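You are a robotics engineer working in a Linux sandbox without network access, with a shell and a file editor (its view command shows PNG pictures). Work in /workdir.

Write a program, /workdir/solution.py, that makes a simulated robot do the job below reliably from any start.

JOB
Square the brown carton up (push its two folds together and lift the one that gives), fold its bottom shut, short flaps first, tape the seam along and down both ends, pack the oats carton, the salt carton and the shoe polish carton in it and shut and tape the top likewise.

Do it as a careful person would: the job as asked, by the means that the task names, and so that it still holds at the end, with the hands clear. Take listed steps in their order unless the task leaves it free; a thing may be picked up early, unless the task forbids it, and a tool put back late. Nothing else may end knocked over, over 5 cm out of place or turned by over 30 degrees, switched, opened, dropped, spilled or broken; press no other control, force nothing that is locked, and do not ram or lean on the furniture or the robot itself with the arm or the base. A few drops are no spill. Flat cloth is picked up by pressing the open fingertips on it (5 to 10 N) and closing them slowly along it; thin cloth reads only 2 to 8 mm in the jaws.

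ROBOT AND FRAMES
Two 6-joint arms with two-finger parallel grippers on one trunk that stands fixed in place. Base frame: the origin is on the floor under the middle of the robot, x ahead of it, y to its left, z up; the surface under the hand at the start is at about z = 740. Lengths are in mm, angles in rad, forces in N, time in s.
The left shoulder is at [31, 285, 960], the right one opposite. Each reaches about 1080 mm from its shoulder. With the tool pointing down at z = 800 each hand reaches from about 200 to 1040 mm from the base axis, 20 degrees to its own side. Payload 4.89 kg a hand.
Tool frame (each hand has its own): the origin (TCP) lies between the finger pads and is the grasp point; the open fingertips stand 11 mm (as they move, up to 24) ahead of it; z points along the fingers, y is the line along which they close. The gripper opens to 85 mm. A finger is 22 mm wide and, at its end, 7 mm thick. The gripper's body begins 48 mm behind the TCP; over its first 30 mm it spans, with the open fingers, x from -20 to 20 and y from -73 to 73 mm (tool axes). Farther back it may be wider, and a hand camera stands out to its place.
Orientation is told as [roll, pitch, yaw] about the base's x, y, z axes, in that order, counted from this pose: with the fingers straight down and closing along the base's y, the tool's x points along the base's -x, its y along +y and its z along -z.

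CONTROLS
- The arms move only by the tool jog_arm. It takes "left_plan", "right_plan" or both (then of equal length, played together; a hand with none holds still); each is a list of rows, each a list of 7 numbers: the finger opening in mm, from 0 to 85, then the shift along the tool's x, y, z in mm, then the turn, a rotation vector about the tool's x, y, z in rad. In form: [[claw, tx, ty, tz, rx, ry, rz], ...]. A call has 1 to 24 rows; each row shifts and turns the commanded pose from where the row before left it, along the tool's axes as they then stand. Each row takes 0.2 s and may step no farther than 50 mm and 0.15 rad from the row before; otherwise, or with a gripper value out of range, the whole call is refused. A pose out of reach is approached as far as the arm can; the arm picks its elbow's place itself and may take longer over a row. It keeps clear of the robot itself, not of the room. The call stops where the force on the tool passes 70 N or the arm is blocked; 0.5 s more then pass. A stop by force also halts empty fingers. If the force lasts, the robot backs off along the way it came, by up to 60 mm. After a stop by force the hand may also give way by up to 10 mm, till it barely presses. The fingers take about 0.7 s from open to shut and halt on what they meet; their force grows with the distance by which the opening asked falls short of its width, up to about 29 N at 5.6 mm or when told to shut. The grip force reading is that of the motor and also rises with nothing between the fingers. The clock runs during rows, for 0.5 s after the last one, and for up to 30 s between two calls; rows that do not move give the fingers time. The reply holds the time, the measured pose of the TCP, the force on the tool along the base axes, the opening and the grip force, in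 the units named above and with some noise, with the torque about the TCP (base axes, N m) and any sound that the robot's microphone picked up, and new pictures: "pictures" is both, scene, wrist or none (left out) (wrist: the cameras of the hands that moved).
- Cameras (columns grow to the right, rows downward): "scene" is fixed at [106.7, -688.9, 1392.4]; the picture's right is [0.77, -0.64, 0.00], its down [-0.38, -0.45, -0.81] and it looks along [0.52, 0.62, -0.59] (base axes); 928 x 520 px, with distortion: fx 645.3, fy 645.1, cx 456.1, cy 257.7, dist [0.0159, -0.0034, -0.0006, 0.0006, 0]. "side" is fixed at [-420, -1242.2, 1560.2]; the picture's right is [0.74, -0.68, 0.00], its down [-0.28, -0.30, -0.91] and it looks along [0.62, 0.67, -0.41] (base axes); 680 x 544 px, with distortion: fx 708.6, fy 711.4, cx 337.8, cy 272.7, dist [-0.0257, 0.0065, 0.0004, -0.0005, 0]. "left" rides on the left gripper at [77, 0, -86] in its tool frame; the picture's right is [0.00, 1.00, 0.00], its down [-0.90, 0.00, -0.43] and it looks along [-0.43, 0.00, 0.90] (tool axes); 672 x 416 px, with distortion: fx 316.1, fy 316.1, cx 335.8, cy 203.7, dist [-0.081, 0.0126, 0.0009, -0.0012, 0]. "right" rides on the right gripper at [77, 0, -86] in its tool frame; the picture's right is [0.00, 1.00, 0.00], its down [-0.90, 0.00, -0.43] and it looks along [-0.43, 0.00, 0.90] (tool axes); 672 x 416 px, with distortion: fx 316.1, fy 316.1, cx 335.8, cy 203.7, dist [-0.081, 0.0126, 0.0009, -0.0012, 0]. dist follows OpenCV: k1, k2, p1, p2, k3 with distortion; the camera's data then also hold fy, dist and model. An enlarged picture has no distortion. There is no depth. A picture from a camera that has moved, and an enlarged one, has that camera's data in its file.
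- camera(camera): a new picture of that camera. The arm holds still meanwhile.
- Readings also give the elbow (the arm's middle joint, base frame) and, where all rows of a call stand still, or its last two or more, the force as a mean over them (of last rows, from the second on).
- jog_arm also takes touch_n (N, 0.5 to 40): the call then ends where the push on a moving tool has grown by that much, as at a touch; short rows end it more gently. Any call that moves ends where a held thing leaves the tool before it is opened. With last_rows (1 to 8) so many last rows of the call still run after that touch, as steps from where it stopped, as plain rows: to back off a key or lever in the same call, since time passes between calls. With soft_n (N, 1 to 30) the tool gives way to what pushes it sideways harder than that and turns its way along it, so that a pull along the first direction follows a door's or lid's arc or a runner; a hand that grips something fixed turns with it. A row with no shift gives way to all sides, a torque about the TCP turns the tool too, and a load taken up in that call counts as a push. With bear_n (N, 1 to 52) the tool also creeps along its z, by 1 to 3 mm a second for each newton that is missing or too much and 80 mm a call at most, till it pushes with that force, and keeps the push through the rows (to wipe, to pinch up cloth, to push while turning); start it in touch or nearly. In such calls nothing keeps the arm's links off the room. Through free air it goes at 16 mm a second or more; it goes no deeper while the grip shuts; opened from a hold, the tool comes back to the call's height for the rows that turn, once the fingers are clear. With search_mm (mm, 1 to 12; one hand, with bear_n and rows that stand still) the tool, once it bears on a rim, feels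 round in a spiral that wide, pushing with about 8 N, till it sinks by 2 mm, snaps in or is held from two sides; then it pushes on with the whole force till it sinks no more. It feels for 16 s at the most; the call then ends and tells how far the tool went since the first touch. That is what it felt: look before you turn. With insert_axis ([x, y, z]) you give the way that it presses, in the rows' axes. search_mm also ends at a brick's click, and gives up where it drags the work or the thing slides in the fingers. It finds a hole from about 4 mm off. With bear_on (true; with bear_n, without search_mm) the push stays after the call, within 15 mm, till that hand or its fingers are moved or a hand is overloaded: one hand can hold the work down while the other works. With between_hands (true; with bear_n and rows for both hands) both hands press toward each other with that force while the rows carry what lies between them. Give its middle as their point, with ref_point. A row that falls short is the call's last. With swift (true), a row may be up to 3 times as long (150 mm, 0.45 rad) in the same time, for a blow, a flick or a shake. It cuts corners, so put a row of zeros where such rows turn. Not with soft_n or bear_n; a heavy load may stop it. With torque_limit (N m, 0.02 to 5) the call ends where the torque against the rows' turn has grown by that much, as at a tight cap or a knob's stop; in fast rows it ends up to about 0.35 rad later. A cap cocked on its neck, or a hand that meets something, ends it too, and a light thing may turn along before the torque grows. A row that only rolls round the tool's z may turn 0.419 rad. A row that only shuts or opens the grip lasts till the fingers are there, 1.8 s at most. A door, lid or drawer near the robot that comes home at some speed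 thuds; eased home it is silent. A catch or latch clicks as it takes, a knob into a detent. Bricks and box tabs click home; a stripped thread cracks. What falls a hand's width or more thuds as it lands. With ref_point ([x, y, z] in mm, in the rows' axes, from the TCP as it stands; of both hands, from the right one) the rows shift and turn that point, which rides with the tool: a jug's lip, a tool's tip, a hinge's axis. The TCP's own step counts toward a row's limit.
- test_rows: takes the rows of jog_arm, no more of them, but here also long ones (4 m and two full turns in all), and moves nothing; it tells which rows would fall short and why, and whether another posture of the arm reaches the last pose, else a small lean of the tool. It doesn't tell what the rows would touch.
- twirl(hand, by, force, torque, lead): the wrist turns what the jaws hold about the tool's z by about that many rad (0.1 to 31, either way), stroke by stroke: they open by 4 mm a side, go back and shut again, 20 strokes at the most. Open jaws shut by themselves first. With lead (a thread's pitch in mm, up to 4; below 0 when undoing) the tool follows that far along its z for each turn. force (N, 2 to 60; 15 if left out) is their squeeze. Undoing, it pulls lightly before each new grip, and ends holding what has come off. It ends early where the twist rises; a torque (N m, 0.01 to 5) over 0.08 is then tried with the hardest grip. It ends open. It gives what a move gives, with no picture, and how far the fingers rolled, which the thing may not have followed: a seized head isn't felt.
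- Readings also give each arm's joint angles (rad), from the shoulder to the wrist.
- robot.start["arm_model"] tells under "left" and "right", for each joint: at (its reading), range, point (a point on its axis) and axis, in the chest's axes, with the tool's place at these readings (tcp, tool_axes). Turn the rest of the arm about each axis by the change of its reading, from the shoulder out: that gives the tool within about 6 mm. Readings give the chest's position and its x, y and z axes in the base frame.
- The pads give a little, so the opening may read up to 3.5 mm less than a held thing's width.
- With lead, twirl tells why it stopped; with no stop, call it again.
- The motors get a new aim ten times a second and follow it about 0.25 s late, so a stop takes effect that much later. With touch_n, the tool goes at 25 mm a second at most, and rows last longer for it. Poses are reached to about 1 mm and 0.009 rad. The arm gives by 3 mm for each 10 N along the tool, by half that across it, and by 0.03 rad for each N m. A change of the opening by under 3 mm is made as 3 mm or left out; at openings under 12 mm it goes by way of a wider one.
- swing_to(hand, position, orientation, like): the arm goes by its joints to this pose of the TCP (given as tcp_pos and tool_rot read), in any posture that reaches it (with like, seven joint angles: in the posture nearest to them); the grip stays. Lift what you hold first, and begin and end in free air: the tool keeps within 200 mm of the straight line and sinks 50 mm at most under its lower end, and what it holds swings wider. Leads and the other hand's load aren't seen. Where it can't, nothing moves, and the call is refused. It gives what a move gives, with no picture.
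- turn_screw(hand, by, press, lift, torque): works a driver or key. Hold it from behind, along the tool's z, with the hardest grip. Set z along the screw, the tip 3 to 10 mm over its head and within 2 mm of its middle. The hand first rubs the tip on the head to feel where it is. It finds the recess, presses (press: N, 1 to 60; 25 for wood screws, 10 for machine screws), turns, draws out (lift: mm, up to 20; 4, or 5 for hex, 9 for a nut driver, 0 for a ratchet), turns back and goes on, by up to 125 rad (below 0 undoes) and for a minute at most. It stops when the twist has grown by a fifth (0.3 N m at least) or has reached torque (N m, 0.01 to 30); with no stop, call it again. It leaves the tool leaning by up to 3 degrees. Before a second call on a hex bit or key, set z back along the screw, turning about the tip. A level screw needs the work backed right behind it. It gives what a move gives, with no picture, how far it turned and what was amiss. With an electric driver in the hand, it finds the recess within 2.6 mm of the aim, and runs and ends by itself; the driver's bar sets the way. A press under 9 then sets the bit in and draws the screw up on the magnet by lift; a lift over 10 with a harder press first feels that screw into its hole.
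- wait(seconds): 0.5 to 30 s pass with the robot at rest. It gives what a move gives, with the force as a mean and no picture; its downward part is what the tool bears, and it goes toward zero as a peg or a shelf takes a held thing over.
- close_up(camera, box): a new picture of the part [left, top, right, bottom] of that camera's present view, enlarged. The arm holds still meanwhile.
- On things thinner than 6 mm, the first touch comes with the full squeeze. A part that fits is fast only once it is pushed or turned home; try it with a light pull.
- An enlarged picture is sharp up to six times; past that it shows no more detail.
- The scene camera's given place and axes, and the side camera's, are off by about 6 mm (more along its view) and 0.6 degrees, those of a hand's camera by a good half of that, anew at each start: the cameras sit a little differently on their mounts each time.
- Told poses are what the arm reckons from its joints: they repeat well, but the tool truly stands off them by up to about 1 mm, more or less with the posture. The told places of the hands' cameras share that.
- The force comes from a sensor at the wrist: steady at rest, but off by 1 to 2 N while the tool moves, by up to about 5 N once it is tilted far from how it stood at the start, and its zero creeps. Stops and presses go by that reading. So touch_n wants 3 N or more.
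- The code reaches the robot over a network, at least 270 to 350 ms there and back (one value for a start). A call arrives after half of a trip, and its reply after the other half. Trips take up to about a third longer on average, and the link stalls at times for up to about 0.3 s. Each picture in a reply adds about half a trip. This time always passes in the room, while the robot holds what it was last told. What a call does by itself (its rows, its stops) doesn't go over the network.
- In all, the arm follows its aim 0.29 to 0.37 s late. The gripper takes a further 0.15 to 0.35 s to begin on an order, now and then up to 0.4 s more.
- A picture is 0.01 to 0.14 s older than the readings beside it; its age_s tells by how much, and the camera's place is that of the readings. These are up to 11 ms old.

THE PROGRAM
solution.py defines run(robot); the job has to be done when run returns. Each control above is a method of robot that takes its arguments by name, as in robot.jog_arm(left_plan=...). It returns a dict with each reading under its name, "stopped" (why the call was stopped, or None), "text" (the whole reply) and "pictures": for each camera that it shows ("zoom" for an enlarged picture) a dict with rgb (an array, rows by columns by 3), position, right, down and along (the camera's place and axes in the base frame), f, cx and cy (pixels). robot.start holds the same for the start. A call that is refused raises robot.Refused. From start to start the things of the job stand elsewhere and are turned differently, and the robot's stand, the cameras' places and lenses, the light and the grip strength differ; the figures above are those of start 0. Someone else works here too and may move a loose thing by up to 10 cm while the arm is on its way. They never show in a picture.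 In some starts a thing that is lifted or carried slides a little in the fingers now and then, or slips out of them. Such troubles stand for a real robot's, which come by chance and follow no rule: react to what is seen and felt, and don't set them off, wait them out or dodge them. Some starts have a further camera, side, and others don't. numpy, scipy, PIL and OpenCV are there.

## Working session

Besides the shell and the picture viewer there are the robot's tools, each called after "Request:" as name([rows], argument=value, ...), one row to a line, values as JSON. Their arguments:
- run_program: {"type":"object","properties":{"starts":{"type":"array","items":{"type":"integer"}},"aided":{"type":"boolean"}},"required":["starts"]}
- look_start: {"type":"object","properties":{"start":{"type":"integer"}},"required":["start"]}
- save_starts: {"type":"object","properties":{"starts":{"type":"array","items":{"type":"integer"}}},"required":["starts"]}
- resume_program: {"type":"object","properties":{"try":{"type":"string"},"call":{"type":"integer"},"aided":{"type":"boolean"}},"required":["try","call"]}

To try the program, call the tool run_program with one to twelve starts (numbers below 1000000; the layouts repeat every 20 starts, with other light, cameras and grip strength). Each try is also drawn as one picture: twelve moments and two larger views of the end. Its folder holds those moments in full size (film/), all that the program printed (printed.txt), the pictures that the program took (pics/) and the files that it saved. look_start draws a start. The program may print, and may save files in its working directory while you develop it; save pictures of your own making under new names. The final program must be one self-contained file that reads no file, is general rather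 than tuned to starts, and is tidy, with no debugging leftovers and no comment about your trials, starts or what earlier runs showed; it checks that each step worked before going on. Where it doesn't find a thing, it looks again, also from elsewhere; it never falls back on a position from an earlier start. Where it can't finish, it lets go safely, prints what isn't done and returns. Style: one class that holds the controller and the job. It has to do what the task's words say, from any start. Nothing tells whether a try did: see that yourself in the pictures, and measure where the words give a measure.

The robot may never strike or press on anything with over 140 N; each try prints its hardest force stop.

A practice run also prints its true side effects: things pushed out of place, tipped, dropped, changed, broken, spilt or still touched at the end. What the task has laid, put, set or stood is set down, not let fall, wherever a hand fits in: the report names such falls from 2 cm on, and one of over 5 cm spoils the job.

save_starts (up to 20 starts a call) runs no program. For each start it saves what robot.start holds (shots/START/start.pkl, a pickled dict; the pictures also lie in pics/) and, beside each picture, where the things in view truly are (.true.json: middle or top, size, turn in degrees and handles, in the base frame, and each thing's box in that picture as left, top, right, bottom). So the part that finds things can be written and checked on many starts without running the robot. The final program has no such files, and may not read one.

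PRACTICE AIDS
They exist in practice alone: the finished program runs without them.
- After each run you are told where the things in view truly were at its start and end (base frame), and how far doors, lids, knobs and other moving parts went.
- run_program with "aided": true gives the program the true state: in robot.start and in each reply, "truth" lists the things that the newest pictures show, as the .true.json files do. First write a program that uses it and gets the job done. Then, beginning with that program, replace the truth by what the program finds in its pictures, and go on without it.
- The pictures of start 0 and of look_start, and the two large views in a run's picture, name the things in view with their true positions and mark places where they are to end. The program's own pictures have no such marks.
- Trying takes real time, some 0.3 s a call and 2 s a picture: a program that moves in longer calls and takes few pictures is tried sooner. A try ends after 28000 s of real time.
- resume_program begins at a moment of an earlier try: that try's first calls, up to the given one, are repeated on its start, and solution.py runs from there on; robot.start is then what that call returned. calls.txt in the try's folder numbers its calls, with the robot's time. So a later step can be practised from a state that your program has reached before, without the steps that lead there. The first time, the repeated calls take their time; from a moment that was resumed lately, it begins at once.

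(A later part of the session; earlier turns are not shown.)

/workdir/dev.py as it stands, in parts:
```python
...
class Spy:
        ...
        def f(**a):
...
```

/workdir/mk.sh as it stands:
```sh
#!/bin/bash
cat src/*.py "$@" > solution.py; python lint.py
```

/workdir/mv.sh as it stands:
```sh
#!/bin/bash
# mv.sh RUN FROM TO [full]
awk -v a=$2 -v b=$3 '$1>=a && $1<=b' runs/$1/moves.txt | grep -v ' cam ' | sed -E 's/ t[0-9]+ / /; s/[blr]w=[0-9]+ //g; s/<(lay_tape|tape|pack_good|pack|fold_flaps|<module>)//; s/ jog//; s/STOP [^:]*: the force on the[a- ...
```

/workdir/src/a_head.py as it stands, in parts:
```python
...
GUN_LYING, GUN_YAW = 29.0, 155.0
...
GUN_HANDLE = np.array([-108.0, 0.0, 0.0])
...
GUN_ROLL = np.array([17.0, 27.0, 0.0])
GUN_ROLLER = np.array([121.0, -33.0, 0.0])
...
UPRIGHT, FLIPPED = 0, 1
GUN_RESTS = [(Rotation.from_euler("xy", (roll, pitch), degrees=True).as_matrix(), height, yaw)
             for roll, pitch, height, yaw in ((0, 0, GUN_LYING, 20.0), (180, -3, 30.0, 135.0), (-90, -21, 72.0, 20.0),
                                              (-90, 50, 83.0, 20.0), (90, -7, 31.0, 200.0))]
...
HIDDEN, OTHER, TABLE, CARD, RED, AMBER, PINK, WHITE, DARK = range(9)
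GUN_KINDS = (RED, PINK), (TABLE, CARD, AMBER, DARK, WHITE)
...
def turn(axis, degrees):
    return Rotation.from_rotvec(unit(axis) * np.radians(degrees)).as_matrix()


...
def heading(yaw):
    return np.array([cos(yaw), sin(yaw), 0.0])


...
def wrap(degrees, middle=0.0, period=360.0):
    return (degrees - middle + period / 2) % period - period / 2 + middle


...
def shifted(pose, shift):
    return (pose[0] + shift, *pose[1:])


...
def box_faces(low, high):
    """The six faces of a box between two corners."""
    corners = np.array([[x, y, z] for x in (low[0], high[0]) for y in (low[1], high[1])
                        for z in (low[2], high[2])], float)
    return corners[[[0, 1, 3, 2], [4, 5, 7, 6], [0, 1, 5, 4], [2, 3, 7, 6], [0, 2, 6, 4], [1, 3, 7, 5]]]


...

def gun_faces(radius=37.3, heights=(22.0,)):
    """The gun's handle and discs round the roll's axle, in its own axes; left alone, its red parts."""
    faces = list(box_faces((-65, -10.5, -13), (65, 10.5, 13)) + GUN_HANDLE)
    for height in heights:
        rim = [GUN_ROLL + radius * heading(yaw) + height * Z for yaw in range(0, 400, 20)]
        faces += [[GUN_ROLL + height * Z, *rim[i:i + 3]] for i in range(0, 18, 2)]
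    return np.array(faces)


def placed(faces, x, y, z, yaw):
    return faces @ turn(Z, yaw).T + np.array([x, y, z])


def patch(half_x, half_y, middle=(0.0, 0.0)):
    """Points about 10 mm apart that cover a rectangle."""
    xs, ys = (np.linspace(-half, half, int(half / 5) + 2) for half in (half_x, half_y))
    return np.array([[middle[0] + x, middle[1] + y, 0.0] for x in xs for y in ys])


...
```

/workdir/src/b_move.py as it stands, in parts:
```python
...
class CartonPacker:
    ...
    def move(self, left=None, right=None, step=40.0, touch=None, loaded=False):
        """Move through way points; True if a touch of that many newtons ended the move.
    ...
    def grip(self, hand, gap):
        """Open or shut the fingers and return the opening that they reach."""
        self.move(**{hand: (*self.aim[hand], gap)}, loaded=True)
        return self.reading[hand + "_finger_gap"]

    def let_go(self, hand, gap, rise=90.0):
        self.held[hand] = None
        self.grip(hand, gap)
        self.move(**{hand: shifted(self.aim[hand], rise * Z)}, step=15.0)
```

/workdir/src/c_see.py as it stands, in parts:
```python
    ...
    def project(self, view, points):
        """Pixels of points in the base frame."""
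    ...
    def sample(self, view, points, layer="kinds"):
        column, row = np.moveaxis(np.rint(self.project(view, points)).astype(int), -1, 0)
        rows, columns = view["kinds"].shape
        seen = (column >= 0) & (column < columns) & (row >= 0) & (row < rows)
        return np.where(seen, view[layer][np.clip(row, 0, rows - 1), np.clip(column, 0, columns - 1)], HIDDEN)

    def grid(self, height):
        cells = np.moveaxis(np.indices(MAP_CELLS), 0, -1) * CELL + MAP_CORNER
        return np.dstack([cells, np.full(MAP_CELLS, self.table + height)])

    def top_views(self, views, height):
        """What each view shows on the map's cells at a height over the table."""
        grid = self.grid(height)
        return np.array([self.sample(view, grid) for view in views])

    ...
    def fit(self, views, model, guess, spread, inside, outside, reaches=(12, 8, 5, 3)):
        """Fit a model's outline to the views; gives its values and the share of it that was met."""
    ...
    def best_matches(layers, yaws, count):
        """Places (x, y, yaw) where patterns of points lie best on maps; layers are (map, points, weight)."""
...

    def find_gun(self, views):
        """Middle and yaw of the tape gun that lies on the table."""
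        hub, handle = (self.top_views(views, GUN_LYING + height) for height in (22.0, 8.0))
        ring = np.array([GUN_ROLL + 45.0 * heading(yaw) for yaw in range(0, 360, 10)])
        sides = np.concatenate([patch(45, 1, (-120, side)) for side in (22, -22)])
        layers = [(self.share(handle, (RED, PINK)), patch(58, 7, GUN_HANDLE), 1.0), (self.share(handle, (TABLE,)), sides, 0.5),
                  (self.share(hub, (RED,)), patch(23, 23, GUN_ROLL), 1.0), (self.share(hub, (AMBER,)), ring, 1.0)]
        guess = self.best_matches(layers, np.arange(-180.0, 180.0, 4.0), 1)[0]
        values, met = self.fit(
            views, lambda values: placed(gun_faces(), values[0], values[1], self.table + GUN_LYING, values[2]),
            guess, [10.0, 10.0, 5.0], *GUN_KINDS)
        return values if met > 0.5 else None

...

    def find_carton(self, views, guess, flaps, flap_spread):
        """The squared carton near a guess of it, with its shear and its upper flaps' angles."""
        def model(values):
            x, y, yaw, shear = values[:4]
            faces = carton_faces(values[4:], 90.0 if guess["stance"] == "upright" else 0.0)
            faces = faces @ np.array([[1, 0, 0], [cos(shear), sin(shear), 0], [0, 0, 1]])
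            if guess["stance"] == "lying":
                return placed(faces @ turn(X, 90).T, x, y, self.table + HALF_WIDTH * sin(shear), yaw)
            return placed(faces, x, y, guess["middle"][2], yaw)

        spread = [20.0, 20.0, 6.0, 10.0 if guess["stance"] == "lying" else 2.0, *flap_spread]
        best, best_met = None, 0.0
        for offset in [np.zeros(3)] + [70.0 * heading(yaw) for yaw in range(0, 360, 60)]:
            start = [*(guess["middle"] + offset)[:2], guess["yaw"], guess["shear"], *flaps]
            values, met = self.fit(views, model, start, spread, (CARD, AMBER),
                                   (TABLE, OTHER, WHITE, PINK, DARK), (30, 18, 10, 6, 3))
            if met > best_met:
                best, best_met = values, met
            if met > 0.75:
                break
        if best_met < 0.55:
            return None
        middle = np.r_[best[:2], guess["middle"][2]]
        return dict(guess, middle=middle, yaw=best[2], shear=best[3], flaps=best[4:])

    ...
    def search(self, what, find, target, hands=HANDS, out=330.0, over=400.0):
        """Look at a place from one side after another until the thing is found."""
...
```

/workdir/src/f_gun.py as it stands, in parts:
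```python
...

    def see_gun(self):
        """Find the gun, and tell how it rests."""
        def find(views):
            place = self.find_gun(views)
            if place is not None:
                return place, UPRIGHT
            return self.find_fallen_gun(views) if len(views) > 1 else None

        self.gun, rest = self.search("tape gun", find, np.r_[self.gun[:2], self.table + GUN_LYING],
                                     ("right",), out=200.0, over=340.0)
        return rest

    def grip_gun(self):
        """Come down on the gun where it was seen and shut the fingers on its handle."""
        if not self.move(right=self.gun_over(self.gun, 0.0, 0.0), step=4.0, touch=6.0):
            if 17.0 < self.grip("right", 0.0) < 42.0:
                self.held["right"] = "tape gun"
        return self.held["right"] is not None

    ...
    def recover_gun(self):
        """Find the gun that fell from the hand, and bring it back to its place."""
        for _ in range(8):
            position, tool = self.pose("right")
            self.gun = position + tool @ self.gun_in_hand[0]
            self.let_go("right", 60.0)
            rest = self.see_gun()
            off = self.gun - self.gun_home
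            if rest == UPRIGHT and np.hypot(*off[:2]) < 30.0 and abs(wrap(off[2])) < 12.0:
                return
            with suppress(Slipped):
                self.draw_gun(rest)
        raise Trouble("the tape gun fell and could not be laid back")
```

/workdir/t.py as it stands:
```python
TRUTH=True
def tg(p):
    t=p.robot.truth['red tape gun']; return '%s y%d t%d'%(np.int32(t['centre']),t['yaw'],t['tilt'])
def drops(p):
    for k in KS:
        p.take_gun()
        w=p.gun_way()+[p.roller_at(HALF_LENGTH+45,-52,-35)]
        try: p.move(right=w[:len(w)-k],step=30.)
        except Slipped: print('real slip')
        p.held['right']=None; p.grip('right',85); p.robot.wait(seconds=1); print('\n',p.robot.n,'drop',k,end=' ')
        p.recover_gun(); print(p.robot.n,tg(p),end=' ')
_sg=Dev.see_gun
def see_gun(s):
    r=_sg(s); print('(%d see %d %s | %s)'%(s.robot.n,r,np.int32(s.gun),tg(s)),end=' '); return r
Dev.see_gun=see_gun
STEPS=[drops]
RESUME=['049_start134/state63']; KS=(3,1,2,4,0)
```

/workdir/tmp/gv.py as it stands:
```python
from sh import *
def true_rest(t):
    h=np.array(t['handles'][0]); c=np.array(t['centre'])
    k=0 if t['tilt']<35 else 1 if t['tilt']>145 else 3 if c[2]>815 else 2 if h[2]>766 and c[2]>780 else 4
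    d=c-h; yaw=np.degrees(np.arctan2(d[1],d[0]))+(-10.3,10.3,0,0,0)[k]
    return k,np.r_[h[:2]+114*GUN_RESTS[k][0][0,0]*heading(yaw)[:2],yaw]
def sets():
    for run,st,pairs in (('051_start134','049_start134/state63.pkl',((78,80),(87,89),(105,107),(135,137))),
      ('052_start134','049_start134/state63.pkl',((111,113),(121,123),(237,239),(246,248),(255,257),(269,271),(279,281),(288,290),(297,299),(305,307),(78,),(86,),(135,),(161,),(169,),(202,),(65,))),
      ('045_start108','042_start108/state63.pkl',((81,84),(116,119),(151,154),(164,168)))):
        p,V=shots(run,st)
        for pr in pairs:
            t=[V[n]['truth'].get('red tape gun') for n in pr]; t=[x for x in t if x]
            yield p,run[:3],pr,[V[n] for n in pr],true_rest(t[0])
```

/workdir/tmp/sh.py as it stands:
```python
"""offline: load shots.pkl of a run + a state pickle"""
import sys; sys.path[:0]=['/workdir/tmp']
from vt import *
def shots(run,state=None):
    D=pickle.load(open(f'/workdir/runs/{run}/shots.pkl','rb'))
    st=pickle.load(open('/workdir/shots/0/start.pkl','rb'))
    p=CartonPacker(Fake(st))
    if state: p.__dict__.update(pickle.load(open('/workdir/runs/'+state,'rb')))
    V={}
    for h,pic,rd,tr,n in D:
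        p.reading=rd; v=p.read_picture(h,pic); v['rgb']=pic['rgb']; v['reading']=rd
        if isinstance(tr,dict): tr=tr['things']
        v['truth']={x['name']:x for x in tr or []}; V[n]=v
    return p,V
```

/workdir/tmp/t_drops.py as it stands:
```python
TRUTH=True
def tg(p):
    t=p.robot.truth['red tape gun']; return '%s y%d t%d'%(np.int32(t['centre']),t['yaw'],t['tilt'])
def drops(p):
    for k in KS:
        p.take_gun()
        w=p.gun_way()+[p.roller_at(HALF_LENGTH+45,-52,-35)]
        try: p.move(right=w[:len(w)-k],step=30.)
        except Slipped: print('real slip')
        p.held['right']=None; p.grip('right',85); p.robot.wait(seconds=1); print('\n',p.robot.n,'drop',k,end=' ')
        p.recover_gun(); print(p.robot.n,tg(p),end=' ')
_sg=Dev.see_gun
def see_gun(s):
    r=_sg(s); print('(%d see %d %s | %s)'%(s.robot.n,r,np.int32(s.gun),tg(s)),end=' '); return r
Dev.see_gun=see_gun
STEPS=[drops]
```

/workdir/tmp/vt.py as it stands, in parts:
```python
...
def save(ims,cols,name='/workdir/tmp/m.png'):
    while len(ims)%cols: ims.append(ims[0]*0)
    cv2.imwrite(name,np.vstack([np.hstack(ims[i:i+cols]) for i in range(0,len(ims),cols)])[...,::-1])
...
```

View /workdir/tmp/m.png

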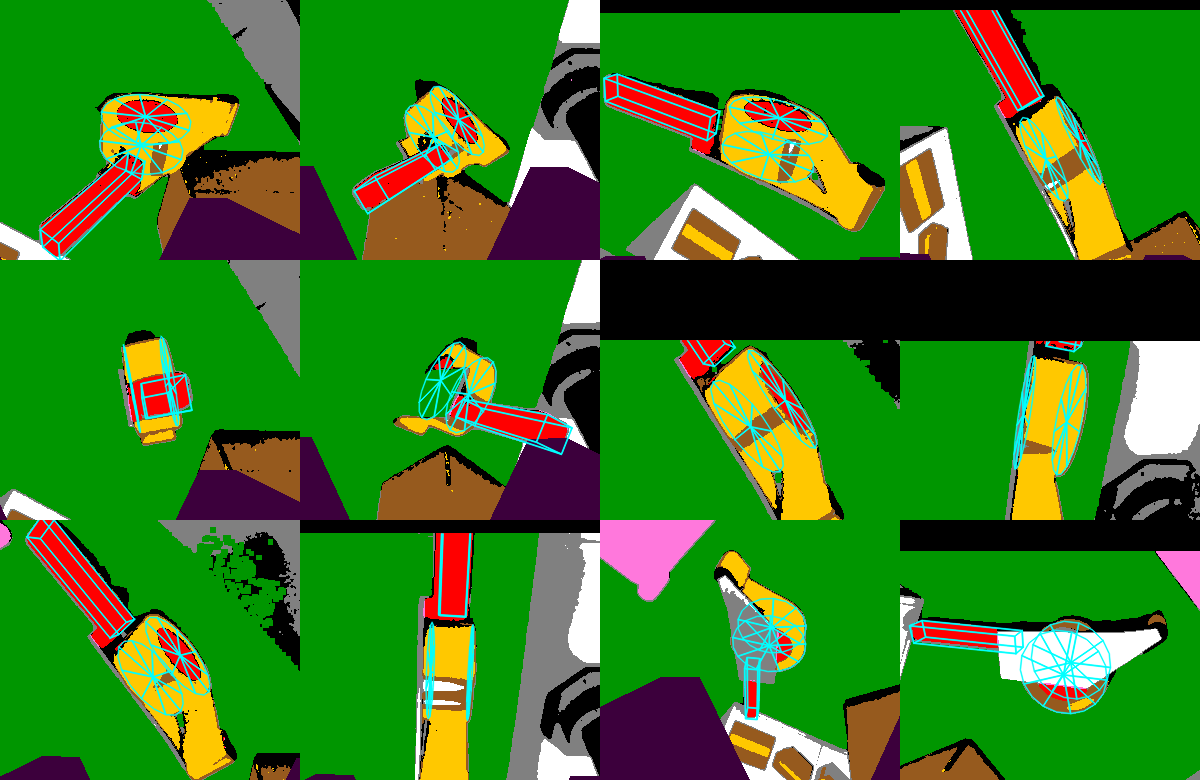

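```bash
cd /workdir; python - <<'E'
s=open('src/a_head.py').read()
old=s[s.index("def gun_faces("):s.index("def placed(")]
new='''def disc(middle, radius, heights):
    return np.array([middle + radius * heading(yaw) + height * Z for height in heights for yaw in range(0, 360, 20)])


def gun_faces(radius=37.3, heights=(22.0,)):
    """The gun's handle and discs round the roll's axle, in its own axes; left alone, its red parts."""
    faces = list(box_faces((-65, -10.5, -13), (65, 10.5, 13)) + GUN_HANDLE)
    for height in heights:
        rim = disc(GUN_ROLL, radius, (height, height))
        faces += [[GUN_ROLL + height * Z, *rim[i:i + 3]] for i in range(0, 18, 2)]
    return np.array(faces)


def gun_parts():
    """The corners of the gun's handle, hub, roll, roller with its tape, and side plate, and how they show."""
    return [(gun_faces()[:6].reshape(-1, 3), RED), (disc(GUN_ROLL, 37.3, (23.0,)), RED),
            (disc(GUN_ROLL, 53.0, (-22.0, 22.0)), AMBER),
            (np.concatenate([disc(GUN_ROLLER, 12.5, (-22.0, 22.0)), disc(GUN_ROLL + 53.0 * heading(40.0), 1.0, (-22.0, 22.0))]), AMBER),
            (np.array([[-60.0, -25.0, -28.0], [-60.0, 25.0, -28.0], [30.0, 50.0, -28.0], [133.0, -40.0, -28.0]]), HIDDEN)]


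'''
open('src/a_head.py','w').write(s.replace(old,new))
s=open('src/c_see.py').read()
old=s[s.index("    def find_gun(self"):s.index("    def find_carton(self")]
new='''    def gun_at(self, points, place, rest):
        """Points of the gun where they are when it rests at a place."""
        axes, height, _ = GUN_RESTS[rest]
        return placed(points @ axes.T, place[0], place[1], self.table + height, place[2])

    def gun_likeness(self, views, place, rest):
        """Draw the gun's red and amber parts; gives the share of each that the views bear out, and their size."""
        agreed, drawn = np.zeros((2, 2))
        parts = [(self.gun_at(points, place, rest), kind) for points, kind in gun_parts()]
        for view in views:
            picture = np.full_like(view["kinds"], HIDDEN)
            for points, kind in sorted(parts, key=lambda part: -np.linalg.norm(part[0].mean(axis=0) - view["place"])):
                cv2.fillConvexPoly(picture, cv2.convexHull(np.int32(self.project(view, points))), kind)
            for index, kinds in enumerate(((RED, PINK), (AMBER, CARD))):
                seen = view["kinds"][(picture == kinds[0]) & (view["kinds"] != HIDDEN)]
                agreed[index] += np.sum(seen == kinds[0]) + 0.5 * np.sum(seen == kinds[1])
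                drawn[index] += len(seen)
        return agreed / np.maximum(drawn, 200.0), drawn

    def find_gun(self, views):
        """Middle and yaw of the tape gun that lies the right way up."""
        hub, handle = (self.top_views(views, GUN_LYING + height) for height in (22.0, 8.0))
        sides = np.concatenate([patch(45, 1, (-120, side)) for side in (22, -22)])
        layers = [(self.share(handle, (RED, PINK)), patch(58, 7, GUN_HANDLE), 1.0),
                  (self.share(handle, (TABLE,)), sides, 0.5),
                  (self.share(hub, (RED,)), patch(23, 23, GUN_ROLL), 1.0),
                  (self.share(hub, (AMBER,)), disc(GUN_ROLL, 45.0, (0.0,)), 1.0)]
        guess = self.best_matches(layers, np.arange(-180.0, 180.0, 4.0), 1)[0]
        faces = gun_faces()
        place, met = self.fit(views, lambda place: self.gun_at(faces, place, UPRIGHT), guess, [10.0, 10.0, 5.0], *GUN_KINDS)
        return place if met > 0.5 else None

    def find_fallen_gun(self, views):
        """Middle and yaw of the tape gun however it rests on the table, and the way that it rests."""
        amber = cv2.blur(np.float32(self.share(self.top_views(views, 45.0), (AMBER,))), (35, 35))
        rolls = self.grid(0.0)[::2, ::2][amber[::2, ::2] >= 0.4 * amber.max()] * [1, 1, 0]
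        rolls = rolls[::len(rolls) // 600 + 1]
        marks = [(np.outer(np.linspace(-165.0, -65.0, 6), X), (RED, PINK)),
                 (disc(GUN_ROLL, 44.0, (0.0,))[::2], (AMBER, RED)),
                 (GUN_ROLLER + np.outer(np.linspace(-15.0, 15.0, 3), Z), (AMBER,))]
        faces, yaws, found = gun_faces(53.0, (-22.0, -8.0, 8.0, 22.0)), np.arange(0.0, 360.0, 6.0), []
        for rest in range(len(GUN_RESTS)):
            places = [np.r_[-self.gun_at(GUN_ROLL, (0.0, 0.0, yaw), rest)[:2], yaw] for yaw in yaws]
            scores = np.array([
                sum(np.isin(self.sample(view, rolls[:, None] + self.gun_at(points, place, rest)), kinds).mean(axis=1)
                    for view in views for points, kinds in marks) for place in places])
            index, roll = np.unravel_index(np.argmax(scores), scores.shape)
            place, _ = self.fit(views, lambda place: self.gun_at(faces, place, rest), places[index] + rolls[roll],
                                [10.0, 10.0, 6.0], (RED, PINK, AMBER), (TABLE, CARD, DARK))
            shares, sizes = self.gun_likeness(views, place, rest)
            found.append(((shares - 0.5) @ sizes, min(shares), rest, place))
        _, share, rest, place = max(found)
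        return (place, rest) if share > 0.3 else None

'''
open('src/c_see.py','w').write(s.replace(old,new))
E
cd tmp; cat > x.py <<'E'
from gv import *
import builtins,vt
def mx(f,**k):
    if isinstance(f,list) and len(f)==5: print(' '.join('%5d/%.2f'%x[:2] for x in f),end='  ')
    return builtins.max(f,**k)
vt.max=lambda *a,**k: mx(*a,**k) if len(a)==1 else builtins.max(*a,**k)
for p,run,pr,vs,(k,pl) in sets():
    print(run,pr,k,end=' | '); t0=time.time(); r=p.find_fallen_gun(vs)
    print(r and (r[1],np.r_[r[0][:2]-pl[:2],wrap(r[0][2]-pl[2])].round()),'OK' if r and r[1]==k else 'BAD','%.0fs'%(time.time()-t0),end=' ')
    g=p.find_gun(vs); print(g is not None and (100*p.gun_likeness(vs,g,0)[0]).round())
E
python x.py
```

```text
051 (78, 80) 2 | -2214/0.08  -494/0.12  2570/0.69 -3118/0.09  -565/0.11  (2, array([1., 0., 0.])) OK 2s False
051 (87, 89) 2 | -2505/0.28 -1089/0.22  5055/0.80 -6683/0.00  -738/0.29  (2, array([ 3., -1., -0.])) OK 2s False
051 (105, 107) 2 | -2734/0.27 -1091/0.20  4569/0.78 -6556/0.00  -345/0.48  (2, array([ 3., -1.,  0.])) OK 2s False
051 (135, 137) 2 | -2457/0.28 -1095/0.12  4842/0.79 -6135/0.00  -786/0.35  (2, array([ 4., -1.,  0.])) OK 2s False
052 (111, 113) 3 | -2241/0.30  -709/0.39  -571/0.33  6776/0.83 -1643/0.35  (3, array([-2., -1., -0.])) OK 2s False
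052 (121, 123) 2 |  2004/0.60  1779/0.42  6685/0.80 -1182/0.36  2338/0.58  (2, array([ 1., -2.,  1.])) OK 2s False
052 (237, 239) 2 | -1128/0.37 -1702/0.29  7924/0.84 -4363/0.19   597/0.50  (2, array([ 2., -1., -0.])) OK 2s False
052 (246, 248) 2 |   403/0.49    90/0.20  8594/0.84 -7641/0.08  4381/0.60  (2, array([ 2.,  1., -1.])) OK 2s False
052 (255, 257) 2 |  1799/0.52  1781/0.30  7880/0.82 -2178/0.31  2032/0.51  (2, array([ 2.,  2., -1.])) OK 2s False
052 (269, 271) 3 | -5727/0.00 -2036/0.00 -2550/0.01  2533/0.69 -3647/0.03  (3, array([ 1.,  3., -0.])) OK 3s False
052 (279, 281) 2 | -4071/0.00 -2824/0.00  6028/0.55 -1161/0.00  2769/0.00  (2, array([ -9.,  -1., -11.])) OK 2s [49.  0.]
052 (288, 290) 2 | -1201/0.37  -222/0.05  3840/0.78 -1892/0.00  2597/0.68  (2, array([-0., -1.,  2.])) OK 2s False
052 (297, 299) 2 |  -428/0.44   547/0.15  8293/0.84 -4470/0.23  5302/0.71  (2, array([-0., -0.,  0.])) OK 2s False
052 (305, 307) 2 |   108/0.44   560/0.18  8733/0.86  -608/0.00  6022/0.76  (2, array([-0., -1., -0.])) OK 1s False
052 (78,) 0 |  2391/0.78  -289/0.37  -816/0.23   -65/0.45  -620/0.38  (0, array([ 1.,  1., -0.])) OK 1s [83. 78.]
052 (86,) 0 |  2144/0.61 -1208/0.00   -48/0.47  1053/0.58 -1682/0.24  (0, array([1., 1., 0.])) OK 1s [89. 61.]
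052 (135,) 0 |  4062/0.74 -1515/0.26  -950/0.00  -699/0.29   337/0.42  (0, array([2., 0., 0.])) OK 1s [92. 74.]
052 (161,) 0 |  2388/0.78   196/0.54  -593/0.29  -275/0.39  -452/0.40  (0, array([0., 0., 0.])) OK 1s [83. 79.]
052 (169,) 0 |  2385/0.63  -728/0.29 -1087/0.20   407/0.50 -1792/0.25  (0, array([-0., -0.,  0.])) OK 1s [89. 64.]
052 (202,) 0 |  1933/0.56 -2484/0.05  -239/0.42  -392/0.30 -1735/0.24  (0, array([ 2., -0., -0.])) OK 1s [90. 56.]
052 (65,) 0 |  3991/0.75  -847/0.31  -633/0.23  -690/0.28   611/0.43  (0, array([ 1., -0.,  0.])) OK 1s [92. 76.]
045 (81, 84) 0 |  5163/0.62 -1248/0.27  -969/0.21 -3627/0.25 -3716/0.29  (0, array([ 1., -1., -0.])) OK 2s [94. 62.]
045 (116, 119) 1 | -6966/0.13 -2642/0.13 -4472/0.16 -3974/0.05 -5220/0.15  None BAD 1s False
045 (151, 154) 3 | -2628/0.25 -2190/0.00 -2395/0.17  4667/0.83 -2073/0.30  (3, array([-0.,  1., -2.])) OK 1s False
045 (164, 168) 2 |  -474/0.38   304/0.43  5731/0.80 -1896/0.24   119/0.50  (2, array([-0., -3.,  0.])) OK 1s False
```

```bash
cd /workdir/tmp; cat > x.py <<'E'
from gv import *
p,V=shots('045_start108','042_start108/state63.pkl'); ims=[]
k,pl=true_rest(V[119]['truth']['red tape gun']); print(k,pl)
for n in (115,116,118,119):
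    v=V[n]; t=[V[m]['truth'].get('red tape gun',{}).get('tilt') for m in (n,)]; print(n,t,p.gun_likeness([v],pl,1))
    if n in (116,119):
      # top view in the gun's frame at the plate's level
      xs,ys=np.meshgrid(np.arange(-190,160,.6),np.arange(100,-80,-.6)); P=np.dstack([xs,ys,np.full(xs.shape,-28.)])
      px=np.float32(p.project(v,p.gun_at(P,pl,1))); im=cv2.remap(v['rgb'],px[...,0],px[...,1],cv2.INTER_LINEAR)
      for x in range(-150,160,50): cv2.line(im,(int((x+190)/.6),0),(int((x+190)/.6),400),(0,255,255) if x==0 else (0,90,90))
      for y in range(-50,100,50): cv2.line(im,(0,int((100-y)/.6)),(900,int((100-y)/.6)),(0,255,255) if y==0 else (0,90,90))
      ims.append(im)
save(ims,2)
E
python x.py
```

```text
1 [ 702.9 -543.8 -141.5]
115 [176] (array([0.8, 0.7]), array([ 502., 4012.]))
116 [176] (array([0.8, 0.7]), array([ 502., 4011.]))
118 [176] (array([0.8, 0.3]), array([2021., 3073.]))
119 [176] (array([0.8, 0.3]), array([2007., 3073.]))
```

View /workdir/tmp/m.png

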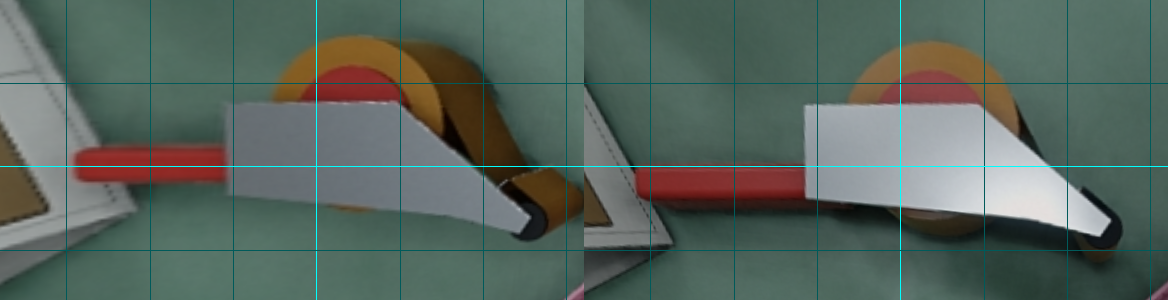

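```bash
cd /workdir; python - <<'E'
s=open('src/a_head.py').read()
old=s[s.index("def gun_parts("):s.index("def placed(")]
new='''def gun_parts():
    """The corners of the gun's handle, hubs, roll, roller with its tape, and side plate, and how they show."""
    tape = disc(GUN_ROLL + 53.0 * heading(20.0), 1.0, (-22.0, 22.0))
    plate = [[x, y, -28.0] for x, y in ((-55, -19), (-55, 37), (-55, 37), (48, 37), (48, 37), (127, -40))]
    return [(gun_faces()[:6].reshape(-1, 3), RED), (disc(GUN_ROLL, 37.3, (23.0,)), RED),
            (disc(GUN_ROLL, 37.3, (-23.0,)), RED), (disc(GUN_ROLL, 53.0, (-22.0, 22.0)), AMBER),
            (np.r_[disc(GUN_ROLLER, 12.5, (-22.0, 22.0)), tape], AMBER), (np.array(plate), HIDDEN)]


'''
new=new.replace("((-55, -19), (-55, 37), (-55, 37), (48, 37), (48, 37), (127, -40))","((-55, -19), (-55, 37), (48, 37), (127, -40))")
open('src/a_head.py','w').write(s.replace(old,new))
s=open('src/c_see.py').read()
s=s.replace('''            for points, kind in sorted(parts, key=lambda part: -np.linalg.norm(part[0].mean(axis=0) - view["place"])):
''','''            towards = view["place"] - self.gun_at(np.zeros(3), place, rest)
            for points, kind in parts[::1 if towards @ axle > 0 else -1]:
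''').replace('''        for view in views:
            picture = np.full_like''','''        axle = turn(Z, place[2]) @ GUN_RESTS[rest][0][:, 2]
        for view in views:
            picture = np.full_like''')
open('src/c_see.py','w').write(s)
s=open('src/a_head.py').read()
old=s[s.index('''    return [(gun_faces()[:6]'''):s.index("def placed(")]
new='''    return [(np.array(plate), HIDDEN), (disc(GUN_ROLL, 37.3, (-23.0,)), RED),
            (np.r_[disc(GUN_ROLLER, 12.5, (-22.0, 22.0)), tape], AMBER), (disc(GUN_ROLL, 53.0, (-22.0, 22.0)), AMBER),
            (gun_faces()[:6].reshape(-1, 3), RED), (disc(GUN_ROLL, 37.3, (23.0,)), RED)]


'''
s=s.replace(old,new).replace('''"""The corners of the gun's handle, hubs, roll, roller with its tape, and side plate, and how they show."""''','''"""The corners and the colours of the gun's parts, from its side plate upwards."""''')
open('src/a_head.py','w').write(s)
s=open('src/c_see.py').read()
s=s.replace("(disc(GUN_ROLL, 44.0, (0.0,))[::2], (AMBER, RED)),","(disc(GUN_ROLL, 45.0, (-15.0,))[:10], (AMBER, RED)),")
open('src/c_see.py','w').write(s)
E
cd tmp; cat > x.py <<'E'
from gv import *
import builtins,vt
def mx(f,**k):
    if isinstance(f,list) and len(f)==5: print(' '.join('%5d/%.2f'%x[:2] for x in f),end='  '); vt.F=f
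    return builtins.max(f,**k)
vt.max=lambda *a,**k: mx(*a,**k) if len(a)==1 else builtins.max(*a,**k)
for p,run,pr,vs,(k,pl) in sets():
    print(run,pr,k,end=' | '); t0=time.time(); r=p.find_fallen_gun(vs); f=vt.F[k][3]
    print(np.r_[f[:2]-pl[:2],wrap(f[2]-pl[2])].round(),'OK' if r and r[1]==k else 'BAD',end=' ')
    g=p.find_gun(vs); print(g is not None and (100*p.gun_likeness(vs,g,0)[0]).round(), (100*p.gun_likeness(vs,pl,k)[0]).round() if k==1 else '')
E
python x.py
```

```text
051 (78, 80) 2 | -3155/0.00  -787/0.10  2212/0.55   497/0.11  -657/0.11  [1. 0. 0.] OK False 
051 (87, 89) 2 | -2651/0.27 -2123/0.29  5044/0.79 -7632/0.00  -265/0.38  [ 3. -1. -0.] OK False 
051 (105, 107) 2 | -2876/0.27 -1598/0.32  4906/0.77 -5181/0.17  -231/0.46  [ 3. -1.  0.] OK False 
051 (135, 137) 2 | -2624/0.27 -1759/0.34  4723/0.78 -5918/0.14  -370/0.42  [ 3. -1.  0.] OK False 
052 (111, 113) 3 | -1366/0.31  -896/0.34  -179/0.42  6257/0.81  -581/0.45  [-3. -0.  3.] OK False 
052 (121, 123) 2 |  1941/0.59  1803/0.50  7466/0.82 -1191/0.01  3484/0.69  [ 1. -2.  1.] OK False 
052 (237, 239) 2 | -1188/0.37 -2070/0.29  9605/0.86 -3196/0.20  -260/0.49  [ 2. -1. -0.] OK False 
052 (246, 248) 2 |   281/0.48  1395/0.44  9718/0.85 -2559/0.25  2533/0.52  [ 2.  1. -1.] OK False 
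052 (255, 257) 2 |   -27/0.47  1856/0.42  9285/0.85  -811/0.13  3775/0.63  [ 2.  2. -1.] OK False 
052 (269, 271) 3 | -4617/0.18 -4083/0.00 -2841/0.04  1418/0.57 -3635/0.03  [ 1.  3. -0.] OK False 
052 (279, 281) 2 | -7831/0.00   448/0.00  2761/0.09 -2589/0.00  3080/0.00  [-20.   5. -25.] BAD [49.  0.] 
052 (288, 290) 2 | -1166/0.38   -31/0.27  2320/0.56   -37/0.00  2665/0.72  [-12.   1.   6.] BAD False 
052 (297, 299) 2 |  -347/0.45   338/0.22  8960/0.86 -2561/0.12  5615/0.80  [-0. -0.  0.] OK False 
052 (305, 307) 2 |  -227/0.47   301/0.22  9243/0.86  -422/0.00  6153/0.82  [-0. -1. -1.] OK False 
052 (78,) 0 |  2305/0.79  -248/0.42  -624/0.24   654/0.63  -424/0.40  [ 1.  1. -0.] OK [80. 79.] 
052 (86,) 0 |  2124/0.62 -1130/0.20  -808/0.26  -410/0.39 -1938/0.02  [1. 1. 0.] OK [85. 62.] 
052 (135,) 0 |  4136/0.75 -1933/0.18 -1899/0.00  -749/0.28   321/0.42  [2. 0. 0.] OK [92. 75.] 
052 (161,) 0 |  2311/0.79    54/0.36  -400/0.31  -259/0.40  -172/0.43  [0. 0. 0.] OK [80. 80.] 
052 (169,) 0 |  2296/0.63  -895/0.29  -891/0.23   419/0.50 -1627/0.25  [-0. -0.  0.] OK [86. 64.] 
052 (202,) 0 |  1890/0.57  -699/0.29 -1093/0.24  -928/0.28 -1194/0.26  [ 2. -0. -0.] OK [88. 57.] 
052 (65,) 0 |  4049/0.76 -1366/0.26 -1355/0.01  -490/0.36   640/0.43  [ 1. -0.  0.] OK [92. 76.] 
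045 (81, 84) 0 |  5248/0.63 -3192/0.12  -951/0.23 -3250/0.26 -3148/0.30  [ 1. -1. -0.] OK [94. 63.] 
045 (116, 119) 1 | -6901/0.13 -2768/0.19 -4375/0.20 -6554/0.19 -4951/0.16  [ -61. -110. -131.] BAD False [76. 55.]
045 (151, 154) 3 | -1853/0.29 -2140/0.08 -2476/0.19  5061/0.82 -1520/0.37  [-0.  1. -2.] OK False 
045 (164, 168) 2 |  -563/0.37  -695/0.35  6140/0.81 -3191/0.18   237/0.51  [-0. -3.  0.] OK False 
```

```bash
cd /workdir; python - <<'E'
s=open('src/c_see.py').read()
old=s[s.index("    def find_fallen_gun(self"):s.index("    def find_carton(self")]
new='''    def guess_gun(self, views, rolls, rest):
        """The three likeliest places of the gun in one rest, given spots where its roll may be."""
        marks = [(np.outer(np.linspace(-165.0, -65.0, 6), X), (RED,)),
                 (disc(GUN_ROLL, 45.0, (-15.0,))[:10], (AMBER, RED)),
                 (GUN_ROLLER + np.outer(np.linspace(-15.0, 15.0, 3), Z), (AMBER,))]
        places = [np.r_[-self.gun_at(GUN_ROLL, (0.0, 0.0, yaw), rest)[:2], yaw] for yaw in range(0, 360, 6)]
        scores = np.array([
            sum(np.isin(self.sample(view, rolls[:, None] + self.gun_at(points, place, rest)), kinds).mean(axis=1)
                for view in views for points, kinds in marks) for place in places])
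        for _ in range(3):
            index, roll = np.unravel_index(np.argmax(scores), scores.shape)
            yield places[index] + rolls[roll]
            scores[np.arange(index - 2, index + 3) % len(places)] = 0.0

    def find_fallen_gun(self, views):
        """Middle and yaw of the tape gun however it rests on the table, and the way that it rests."""
        amber = cv2.blur(np.float32(self.share(self.top_views(views, 45.0), (AMBER,))), (35, 35))
        rolls = self.grid(0.0)[::2, ::2][amber[::2, ::2] >= 0.4 * amber.max()] * [1, 1, 0]
        faces, found = gun_faces(53.0, (-22.0, -8.0, 8.0, 22.0)), []
        for rest in range(len(GUN_RESTS)):
            for guess in self.guess_gun(views, rolls[::len(rolls) // 900 + 1], rest):
                place, _ = self.fit(views, lambda place: self.gun_at(faces, place, rest), guess,
                                    [10.0, 10.0, 6.0], (RED, PINK, AMBER), (TABLE, CARD, DARK))
                shares, sizes = self.gun_likeness(views, place, rest)
                found.append(((shares - 0.5) @ sizes, min(shares), rest, *place))
        _, share, rest, *place = max(found)
        return (np.array(place), rest) if share > 0.4 else None

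'''
open('src/c_see.py','w').write(s.replace(old,new))
E
cd tmp; cat > x.py <<'E'
from gv import *
import builtins,vt
def mx(f,**k):
    if isinstance(f,list) and len(f)==15: f=[builtins.max(f[i:i+3]) for i in range(0,15,3)]; print(' '.join('%5d/%.2f'%x[:2] for x in f),end='  '); vt.F=f
    return builtins.max(f,**k)
vt.max=lambda *a,**k: mx(*a,**k) if len(a)==1 else builtins.max(*a,**k)
for p,run,pr,vs,(k,pl) in sets():
    if len(pr)<2: continue
    print(run,pr,k,end=' | '); t0=time.time(); r=p.find_fallen_gun(vs); f=np.array(vt.F[k][3:])
    print(np.r_[f[:2]-pl[:2],wrap(f[2]-pl[2])].round(),'OK' if r and r[1]==k else 'BAD','%.0fs'%(time.time()-t0))
E
python x.py
```

```text
051 (78, 80) 2 |  -935/0.08  -787/0.10  2219/0.55   104/0.12  -569/0.11  [ 1.  0. -0.] OK 4s
051 (87, 89) 2 | -2651/0.27 -1350/0.17  5044/0.79 -3383/0.09  -265/0.38  [ 3. -1. -0.] OK 4s
051 (105, 107) 2 | -2876/0.27 -1598/0.32  4906/0.77 -5181/0.17  -231/0.46  [ 3. -1.  0.] OK 4s
051 (135, 137) 2 | -2624/0.27 -1759/0.34  4723/0.78 -5725/0.12  -370/0.42  [ 3. -1.  0.] OK 4s
052 (111, 113) 3 |    12/0.42  -896/0.34  -205/0.42  6667/0.85   255/0.16  [-3.  2. -5.] OK 5s
052 (121, 123) 2 |  1941/0.59  1803/0.50  7466/0.82  -850/0.12  3484/0.69  [ 1. -2.  1.] OK 5s
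052 (237, 239) 2 | -1347/0.37   726/0.00  9605/0.86 -2403/0.17   404/0.00  [ 2. -1. -0.] OK 5s
052 (246, 248) 2 |   612/0.50  1255/0.00  9783/0.85  -823/0.00  6074/0.78  [ 2. -0. -0.] OK 5s
052 (255, 257) 2 |   -27/0.47  1856/0.42  9278/0.85  -365/0.00  5771/0.76  [ 2.  2. -1.] OK 5s
052 (269, 271) 3 | -4617/0.18 -2856/0.06 -2841/0.04  1418/0.57 -3635/0.03  [ 1.  3. -0.] OK 4s
052 (279, 281) 2 | -5215/0.00   642/0.00  8663/0.77 -2589/0.00  3080/0.00  [ 0. -3. -2.] OK 5s
052 (288, 290) 2 | -1157/0.31  -161/0.31  2320/0.56  -455/0.00  2288/0.67  [-12.   1.   6.] OK 5s
052 (297, 299) 2 |  -347/0.45   486/0.29  8976/0.86  -960/0.00  5615/0.80  [-0. -0.  0.] OK 5s
052 (305, 307) 2 |  -321/0.44   761/0.24  9256/0.86  -422/0.00  6157/0.82  [-0. -1. -1.] OK 5s
045 (81, 84) 0 |  5248/0.63   794/0.51 -1020/0.23 -3217/0.22  -390/0.28  [ 1. -1. -0.] OK 4s
045 (116, 119) 1 | -2109/0.25  1262/0.54  -661/0.40 -4051/0.06 -1927/0.31  [-1. -3.  0.] OK 5s
045 (151, 154) 3 | -1853/0.29 -1808/0.00 -1560/0.31  5061/0.82  -133/0.14  [-0.  1. -2.] OK 4s
045 (164, 168) 2 |  -563/0.37  -695/0.35  6140/0.81 -1613/0.24  2147/0.57  [-0. -3.  0.] OK 4s
```

```bash
cd /workdir; python - <<'E'
s=open('src/f_gun.py').read()
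old=s[s.index("    def see_gun(self"):s.index("    def grip_gun(self")]
new='''    def see_gun(self):
        """Find the gun, and tell how it rests."""
        def find(views):
            place = self.find_gun(views)
            if place is not None and np.all(self.gun_likeness(views, place, UPRIGHT)[0] > [0.6, 0.35]):
                return place, UPRIGHT
            return self.find_fallen_gun(views) if len(views) > 1 else None

        for _ in range(2):
            target = np.r_[self.gun[:2], self.table + GUN_LYING]
            self.gun, rest = self.search("tape gun", find, target, ("right",), out=200.0, over=340.0)
            if np.linalg.norm(self.gun[:2] - target[:2]) < 70.0:
                break
        return rest

'''
s=s.replace(old,new).replace('''        for _ in range(8):
            position, tool''','''        for _ in range(14):
            position, tool''')
open('src/f_gun.py','w').write(s)
s=open('src/b_move.py').read()
s=s.replace('''    def let_go(self, hand, gap, rise=90.0):
        self.held[hand] = None
        self.grip(hand, gap)
        self.move(**{hand: shifted(self.aim[hand], rise * Z)}, step=15.0)''','''    def let_go(self, hand, gap, back=90.0):
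        """Open the fingers and draw them back along their length."""
        self.held[hand] = None
        self.grip(hand, gap)
        self.move(**{hand: shifted(self.aim[hand], -back * self.aim[hand][1][:, 2])}, step=15.0)''')
open('src/b_move.py','w').write(s)
E
(cat tmp/t_drops.py; echo "RESUME=['049_start137/state70']; KS=(0,1,3,2,3,0)") > t.py; ./mk.sh dev.py t.py
```

```text
(no output)
```

Request:
resume_program(try="049_start137", call=70, aided=true)

```text
start 137: the program ran to its end; ended at 1349 s after 337 calls; force stops 0; side effects: none; picture: runs/053_start137/film.png
truly, at the start (base frame, mm): brown carton middle [595.0, -130.0, 742.0], turned -90.0 degrees; oats carton middle [748.0, 124.0, 760.0], turned 119.0 degrees; brown carton inside top [550.0, -130.0, 828.0], turned -90.0 degrees; salt carton middle [582.0, 66.0, 758.0], turned -98.0 degrees; shoe polish carton middle [565.0, 206.0, 755.0], turned -81.0 degrees; brown carton back wall middle [595.0, -300.0, 752.0], turned to 178.0 degrees (shut 90.0, open 0.0); brown carton back top flap middle [689.0, -300.0, 752.0], turned to 0.0 degrees (shut 90.0, open 0.0); brown carton back bottom flap middle [501.0, -300.0, 752.0], turned to 0.0 degrees (shut 90.0, open 0.0); brown carton right bottom flap middle [505.0, -335.0, 745.0], turned to -0.0 degrees (shut 90.0, open 0.0); brown carton front top flap middle [689.0, -130.0, 742.0], turned to 0.0 degrees (shut 90.0, open 0.0); brown carton left wall middle [595.0, -95.0, 749.0], turned to 2.0 degrees (shut 90.0, open 0.0); brown carton front bottom flap middle [501.0, -130.0, 742.0], turned to 0.0 degrees (shut 90.0, open 0.0); brown carton left top flap middle [685.0, -95.0, 749.0], turned to 0.0 degrees (shut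 90.0, open 0.0); brown carton left bottom flap middle [505.0, -95.0, 749.0], turned to 0.0 degrees (shut 90.0, open 0.0); eight tile middle [590.0, 410.0, 777.0], turned -90.0 degrees; red tape gun middle [619.0, -571.0, 769.0], turned 10.0 degrees
truly, at the end (base frame, mm): brown carton middle [500.0, -202.0, 876.0], turned -42.0 degrees; oats carton middle [748.0, 124.0, 760.0], turned 119.0 degrees; brown carton inside top [558.0, -137.0, 921.0], turned -42.0 degrees; salt carton middle [582.0, 66.0, 758.0], turned -98.0 degrees; shoe polish carton middle [565.0, 206.0, 755.0], turned -81.0 degrees; red tape gun middle [622.0, -568.0, 769.0], turned -1.0 degrees; brown carton left bottom flap middle [499.0, -84.0, 926.0], turned to 86.7 degrees (shut 90.0, open 0.0); brown carton back bottom flap middle [596.0, -95.0, 958.0], turned to 43.5 degrees (shut 90.0, open 0.0); brown carton front bottom flap middle [519.0, -180.0, 959.0], turned to 42.9 degrees (shut 90.0, open 0.0); brown carton left wall middle [467.0, -56.0, 876.0], turned to 89.9 degrees (shut 90.0, open 0.0); top basket middle [615.0, -821.0, 767.0], turned -2.0 degrees; brown carton right bottom flap middle [616.0, -190.0, 926.0], turned to 86.8 degrees (shut 90.0, open 0.0); brown carton back wall middle [616.0, -73.0, 876.0], turned to 90.1 degrees (shut 90.0, open 0.0); brown carton right wall middle [648.0, -219.0, 876.0], turned to 89.9 degrees (shut 90.0, open 0.0)
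truly, parts that move: brown carton back wall turns from 90 (shut) to 0 (open) degrees: 178 at the start, 50.6 to 178 on the way, 90.1 at the end; brown carton back top flap turns from 90 (shut) to 0 (open) degrees: 0 at the start, -0.2 to 1.8 on the way, 0.4 at the end; brown carton back bottom flap turns from 90 (shut) to 0 (open) degrees: 0 at the start, 0 to 88.3 on the way, 43.5 at the end; brown carton right bottom flap turns from 90 (shut) to 0 (open) degrees: -0 at the start, -0 to 97.3 on the way, 86.8 at the end; brown carton front top flap turns from 90 (shut) to 0 (open) degrees: 0 at the start, -0.5 to 1.4 on the way, 1.4 at the end; brown carton left wall turns from 90 (shut) to 0 (open) degrees: 2 at the start, 2 to 129.4 on the way, 89.9 at the end; brown carton front bottom flap turns from 90 (shut) to 0 (open) degrees: 0 at the start, -0.6 to 87.3 on the way, 42.9 at the end; brown carton left top flap turns from 90 (shut) to 0 (open) degrees: 0 at the start, 0 to 0 on the way, 0 at the end
raw_gun 2] (97 see 2 [ 825 -394  138] | [ 835 -403  789] y138 t90) [97 draw_gun 2] (106 see 2 [ 825 -394  138] | [ 835 -403  789] y138 t90) [106 draw_gun 2] (115 see 2 [ 825 -394  138] | [ 835 -403  789] y138 t90) [115 draw_gun 2] (124 see 2 [ 824 -394  138] | [ 835 -403  789] y138 t90) [124 draw_gun 2] (133 see 2 [ 825 -394  138] | [ 835 -403  789] y138 t90) [133 draw_gun 2] (142 see 2 [ 825 -394  138] | [ 835 -403  789] y138 t90) [142 draw_gun 2] (151 see 2 [ 825 -394  138] | [ 835 -403  789] y138 t90) [151 draw_gun 2] (163 see 0 [ 639 -592    4] | [ 617 -578  769] y5 t0) 163 [ 617 -578  769] y5 t0 (165 see 0 [ 639 -592    5] | [ 617 -578  769] y5 t0) 
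 174 drop 1 (184 see 3 [ 560 -397  128] | [ 576 -418  827] y132 t90) [184 draw_gun 3] (194 see 0 [ 638 -593   72] | [ 610 -614  783] y66 t14) [194 draw_gun 0] (202 see 0 [ 639 -592   71] | [ 613 -615  783] y67 t14) [202 draw_gun 0] (213 see 0 [ 626 -597    5] | [ 604 -583  769] y5 t0) 213 [ 604 -583  769] y5 t0 (215 see 0 [ 626 -597    5] | [ 604 -583  769] y5 t0) 
 224 drop 3 (228 see 0 [ 601 -438 -107] | [ 623 -427  769] y-107 t0) [228 draw_gun 0] [228 aside] (238 see 0 [ 638 -501 -107] | [ 659 -489  769] y-107 t0) [238 draw_gun 0] (249 see 0 [ 629 -596    4] | [ 607 -582  769] y5 t0) 249 [ 607 -582  769] y5 t0 (251 see 0 [ 629 -596    4] | [ 607 -582  769] y5 t0) 
 260 drop 2 (266 see 0 [ 573 -339 -127] | [ 598 -335  769] y-128 t0) [266 draw_gun 0] [266 aside] (276 see 0 [ 534 -407 -128] | [ 560 -403  769] y-128 t0) [276 draw_gun 0] [276 aside] (286 see 0 [ 574 -475 -126] | [ 599 -471  769] y-127 t0) [286 draw_gun 0] (296 see 0 [ 631 -595    5] | [ 610 -582  769] y5 t0) 296 [ 610 -582  769] y5 t0 (298 see 0 [ 631 -595    5] | [ 610 -582  769] y5 t0) 
 307 drop 3 (317 see 2 [ 729 -392  243] | [ 733 -380  789] y-117 t90) [317 draw_gun 2] (328 see 0 [ 635 -593    0] | [ 614 -577  769] y1 t0) 328 [ 614 -577  769] y1 t0 (330 see 0 [ 635 -593    1] | [ 614 -577  769] y1 t0) 
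 340 drop 0 (350 see 2 [ 859 -413  139] | [ 869 -422  789] y140 t90) [350 draw_gun 2] (359 see 2 [ 859 -413  139] | [ 869 -422  789] y140 t90) [359 draw_gun 2] (368 see 2 [ 859 -413  139] | [ 869 -422  789] y140 t90) [368 draw_gun 2] (377 see 2 [ 859 -414  139] | [ 869 -422  789] y140 t90) [377 draw_gun 2] (386 see 2 [ 859 -413  139] | [ 869 -422  789] y140 t90) [386 draw_gun 2] (395 see 2 [ 859 -414  139] | [ 869 -422  789] y140 t90) [395 draw_gun 2] (407 see 0 [ 643 -584    0] | [ 622 -568  769] y-1 t0) 407 [ 622 -568  769] y-1 t0 407;
```

```bash
cd /workdir; for r in "350 357" "395 403" "184 200"; do ./mv.sh 053_start137 $r | sed -E 's/c\[[^]]*\] y-[0-9.]+//' | grep -vE "travel<look" | cut -c1-150; done; grep -c . runs/053_start137/moves.txt; grep -o "leaflet[^;]*" runs/053_start137/*.txt | head -2
```

```text
351 travel<draw_gun | r[907 -463 933] F[-1.1 -0.4 0.1] g55/0  
352 travel<draw_gun | r[919 -465 842] F[-0.7 0.2 -0.5] g55/0  
353 grip_gun<draw_gun | r[919 -466 809] F[-1. -0.4 -0.6] g55/0 TOUCH [557.5 -137.5 876. ] y-42.0 
354 grip<let_go | r[919 -466 809] F[-1. -0.7 -0.5] g60/0  
355 let_go<recover_gun | r[919 -465 900] F[-1. -0.6 -0.2] g60/0  
396 travel<draw_gun | r[907 -463 934] F[-1. -0.9 0.4] g55/0  
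397 travel<draw_gun | r[920 -466 842] F[-0.8 0. 0.2] g55/0  
398 grip_gun<draw_gun | r[919 -466 781] F[-0.8 -0.2 0.3] g55/0  
399 grip<grip_gun | r[919 -466 781] F[-0.7 -0.6 0.9] g34/27  
400 draw_gun<draw_gun | r[607 -576 826] F[-0.5 0.3 -1.9] g34/28  @red [604 -509 805 93 90]
401 draw_gun<draw_gun | r[529 -528 784] F[-0.9 -1.1 2.5] g34/28  @red [592 -505 790 20 90]
402 tip_gun<draw_gun | r[544 -571 789] F[-2.1 -1.6 -3.8] g34/28  @red [609 -552 792 4 35]
403 grip<let_go | r[545 -571 789] F[-2.3 -1.9 -0.6] g60/0  @red [616 -563 777 -5 11]
185 travel<draw_gun | r[594 -440 948] F[-1. -0.4 -0.1] g55/0  
186 grip_gun<draw_gun | r[594 -440 888] F[-1.5 -0.7 0. ] g55/0  
187 grip<grip_gun | r[594 -440 888] F[-1.5 -1.2 0.4] g34/28  @red [577 -418 827 128 90]
188 draw_gun<draw_gun | r[553 -519 891] F[-1.2 -0.5 -4.4] g34/28  @red [578 -510 829 20 90]
189 tip_gun<draw_gun | r[598 -644 852] F[-2.7 -2.1 -4.3] g34/28  @red [606 -588 816 63 36]
190 grip<let_go | r[598 -645 852] F[-2.4 -2.4 -1.2] g61/1  @red [607 -594 807 64 34]
191 let_go<recover_gun | r[624 -714 904] F[-2.7 -1.9 -0.2] g61/0  @red [610 -614 783 66 14]
195 travel<draw_gun | r[613 -675 950] F[-0.6 -0.3 -0.3] g55/0  
196 travel<draw_gun | r[613 -674 829] F[-0.7 -0.6 0. ] g55/0  
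197 grip_gun<draw_gun | r[613 -674 775] F[-1.3 -0.5 -0.7] g55/0 TOUCH [578. -157.5 876. ] y-44.0 @red [613 -615 783 67 14]
198 grip<let_go | r[613 -674 776] F[-1.2 -0.5 -0.8] g60/0  
199 let_go<recover_gun | r[613 -675 866] F[-1.1 -0.4 -0.4] g60/0  
337
```

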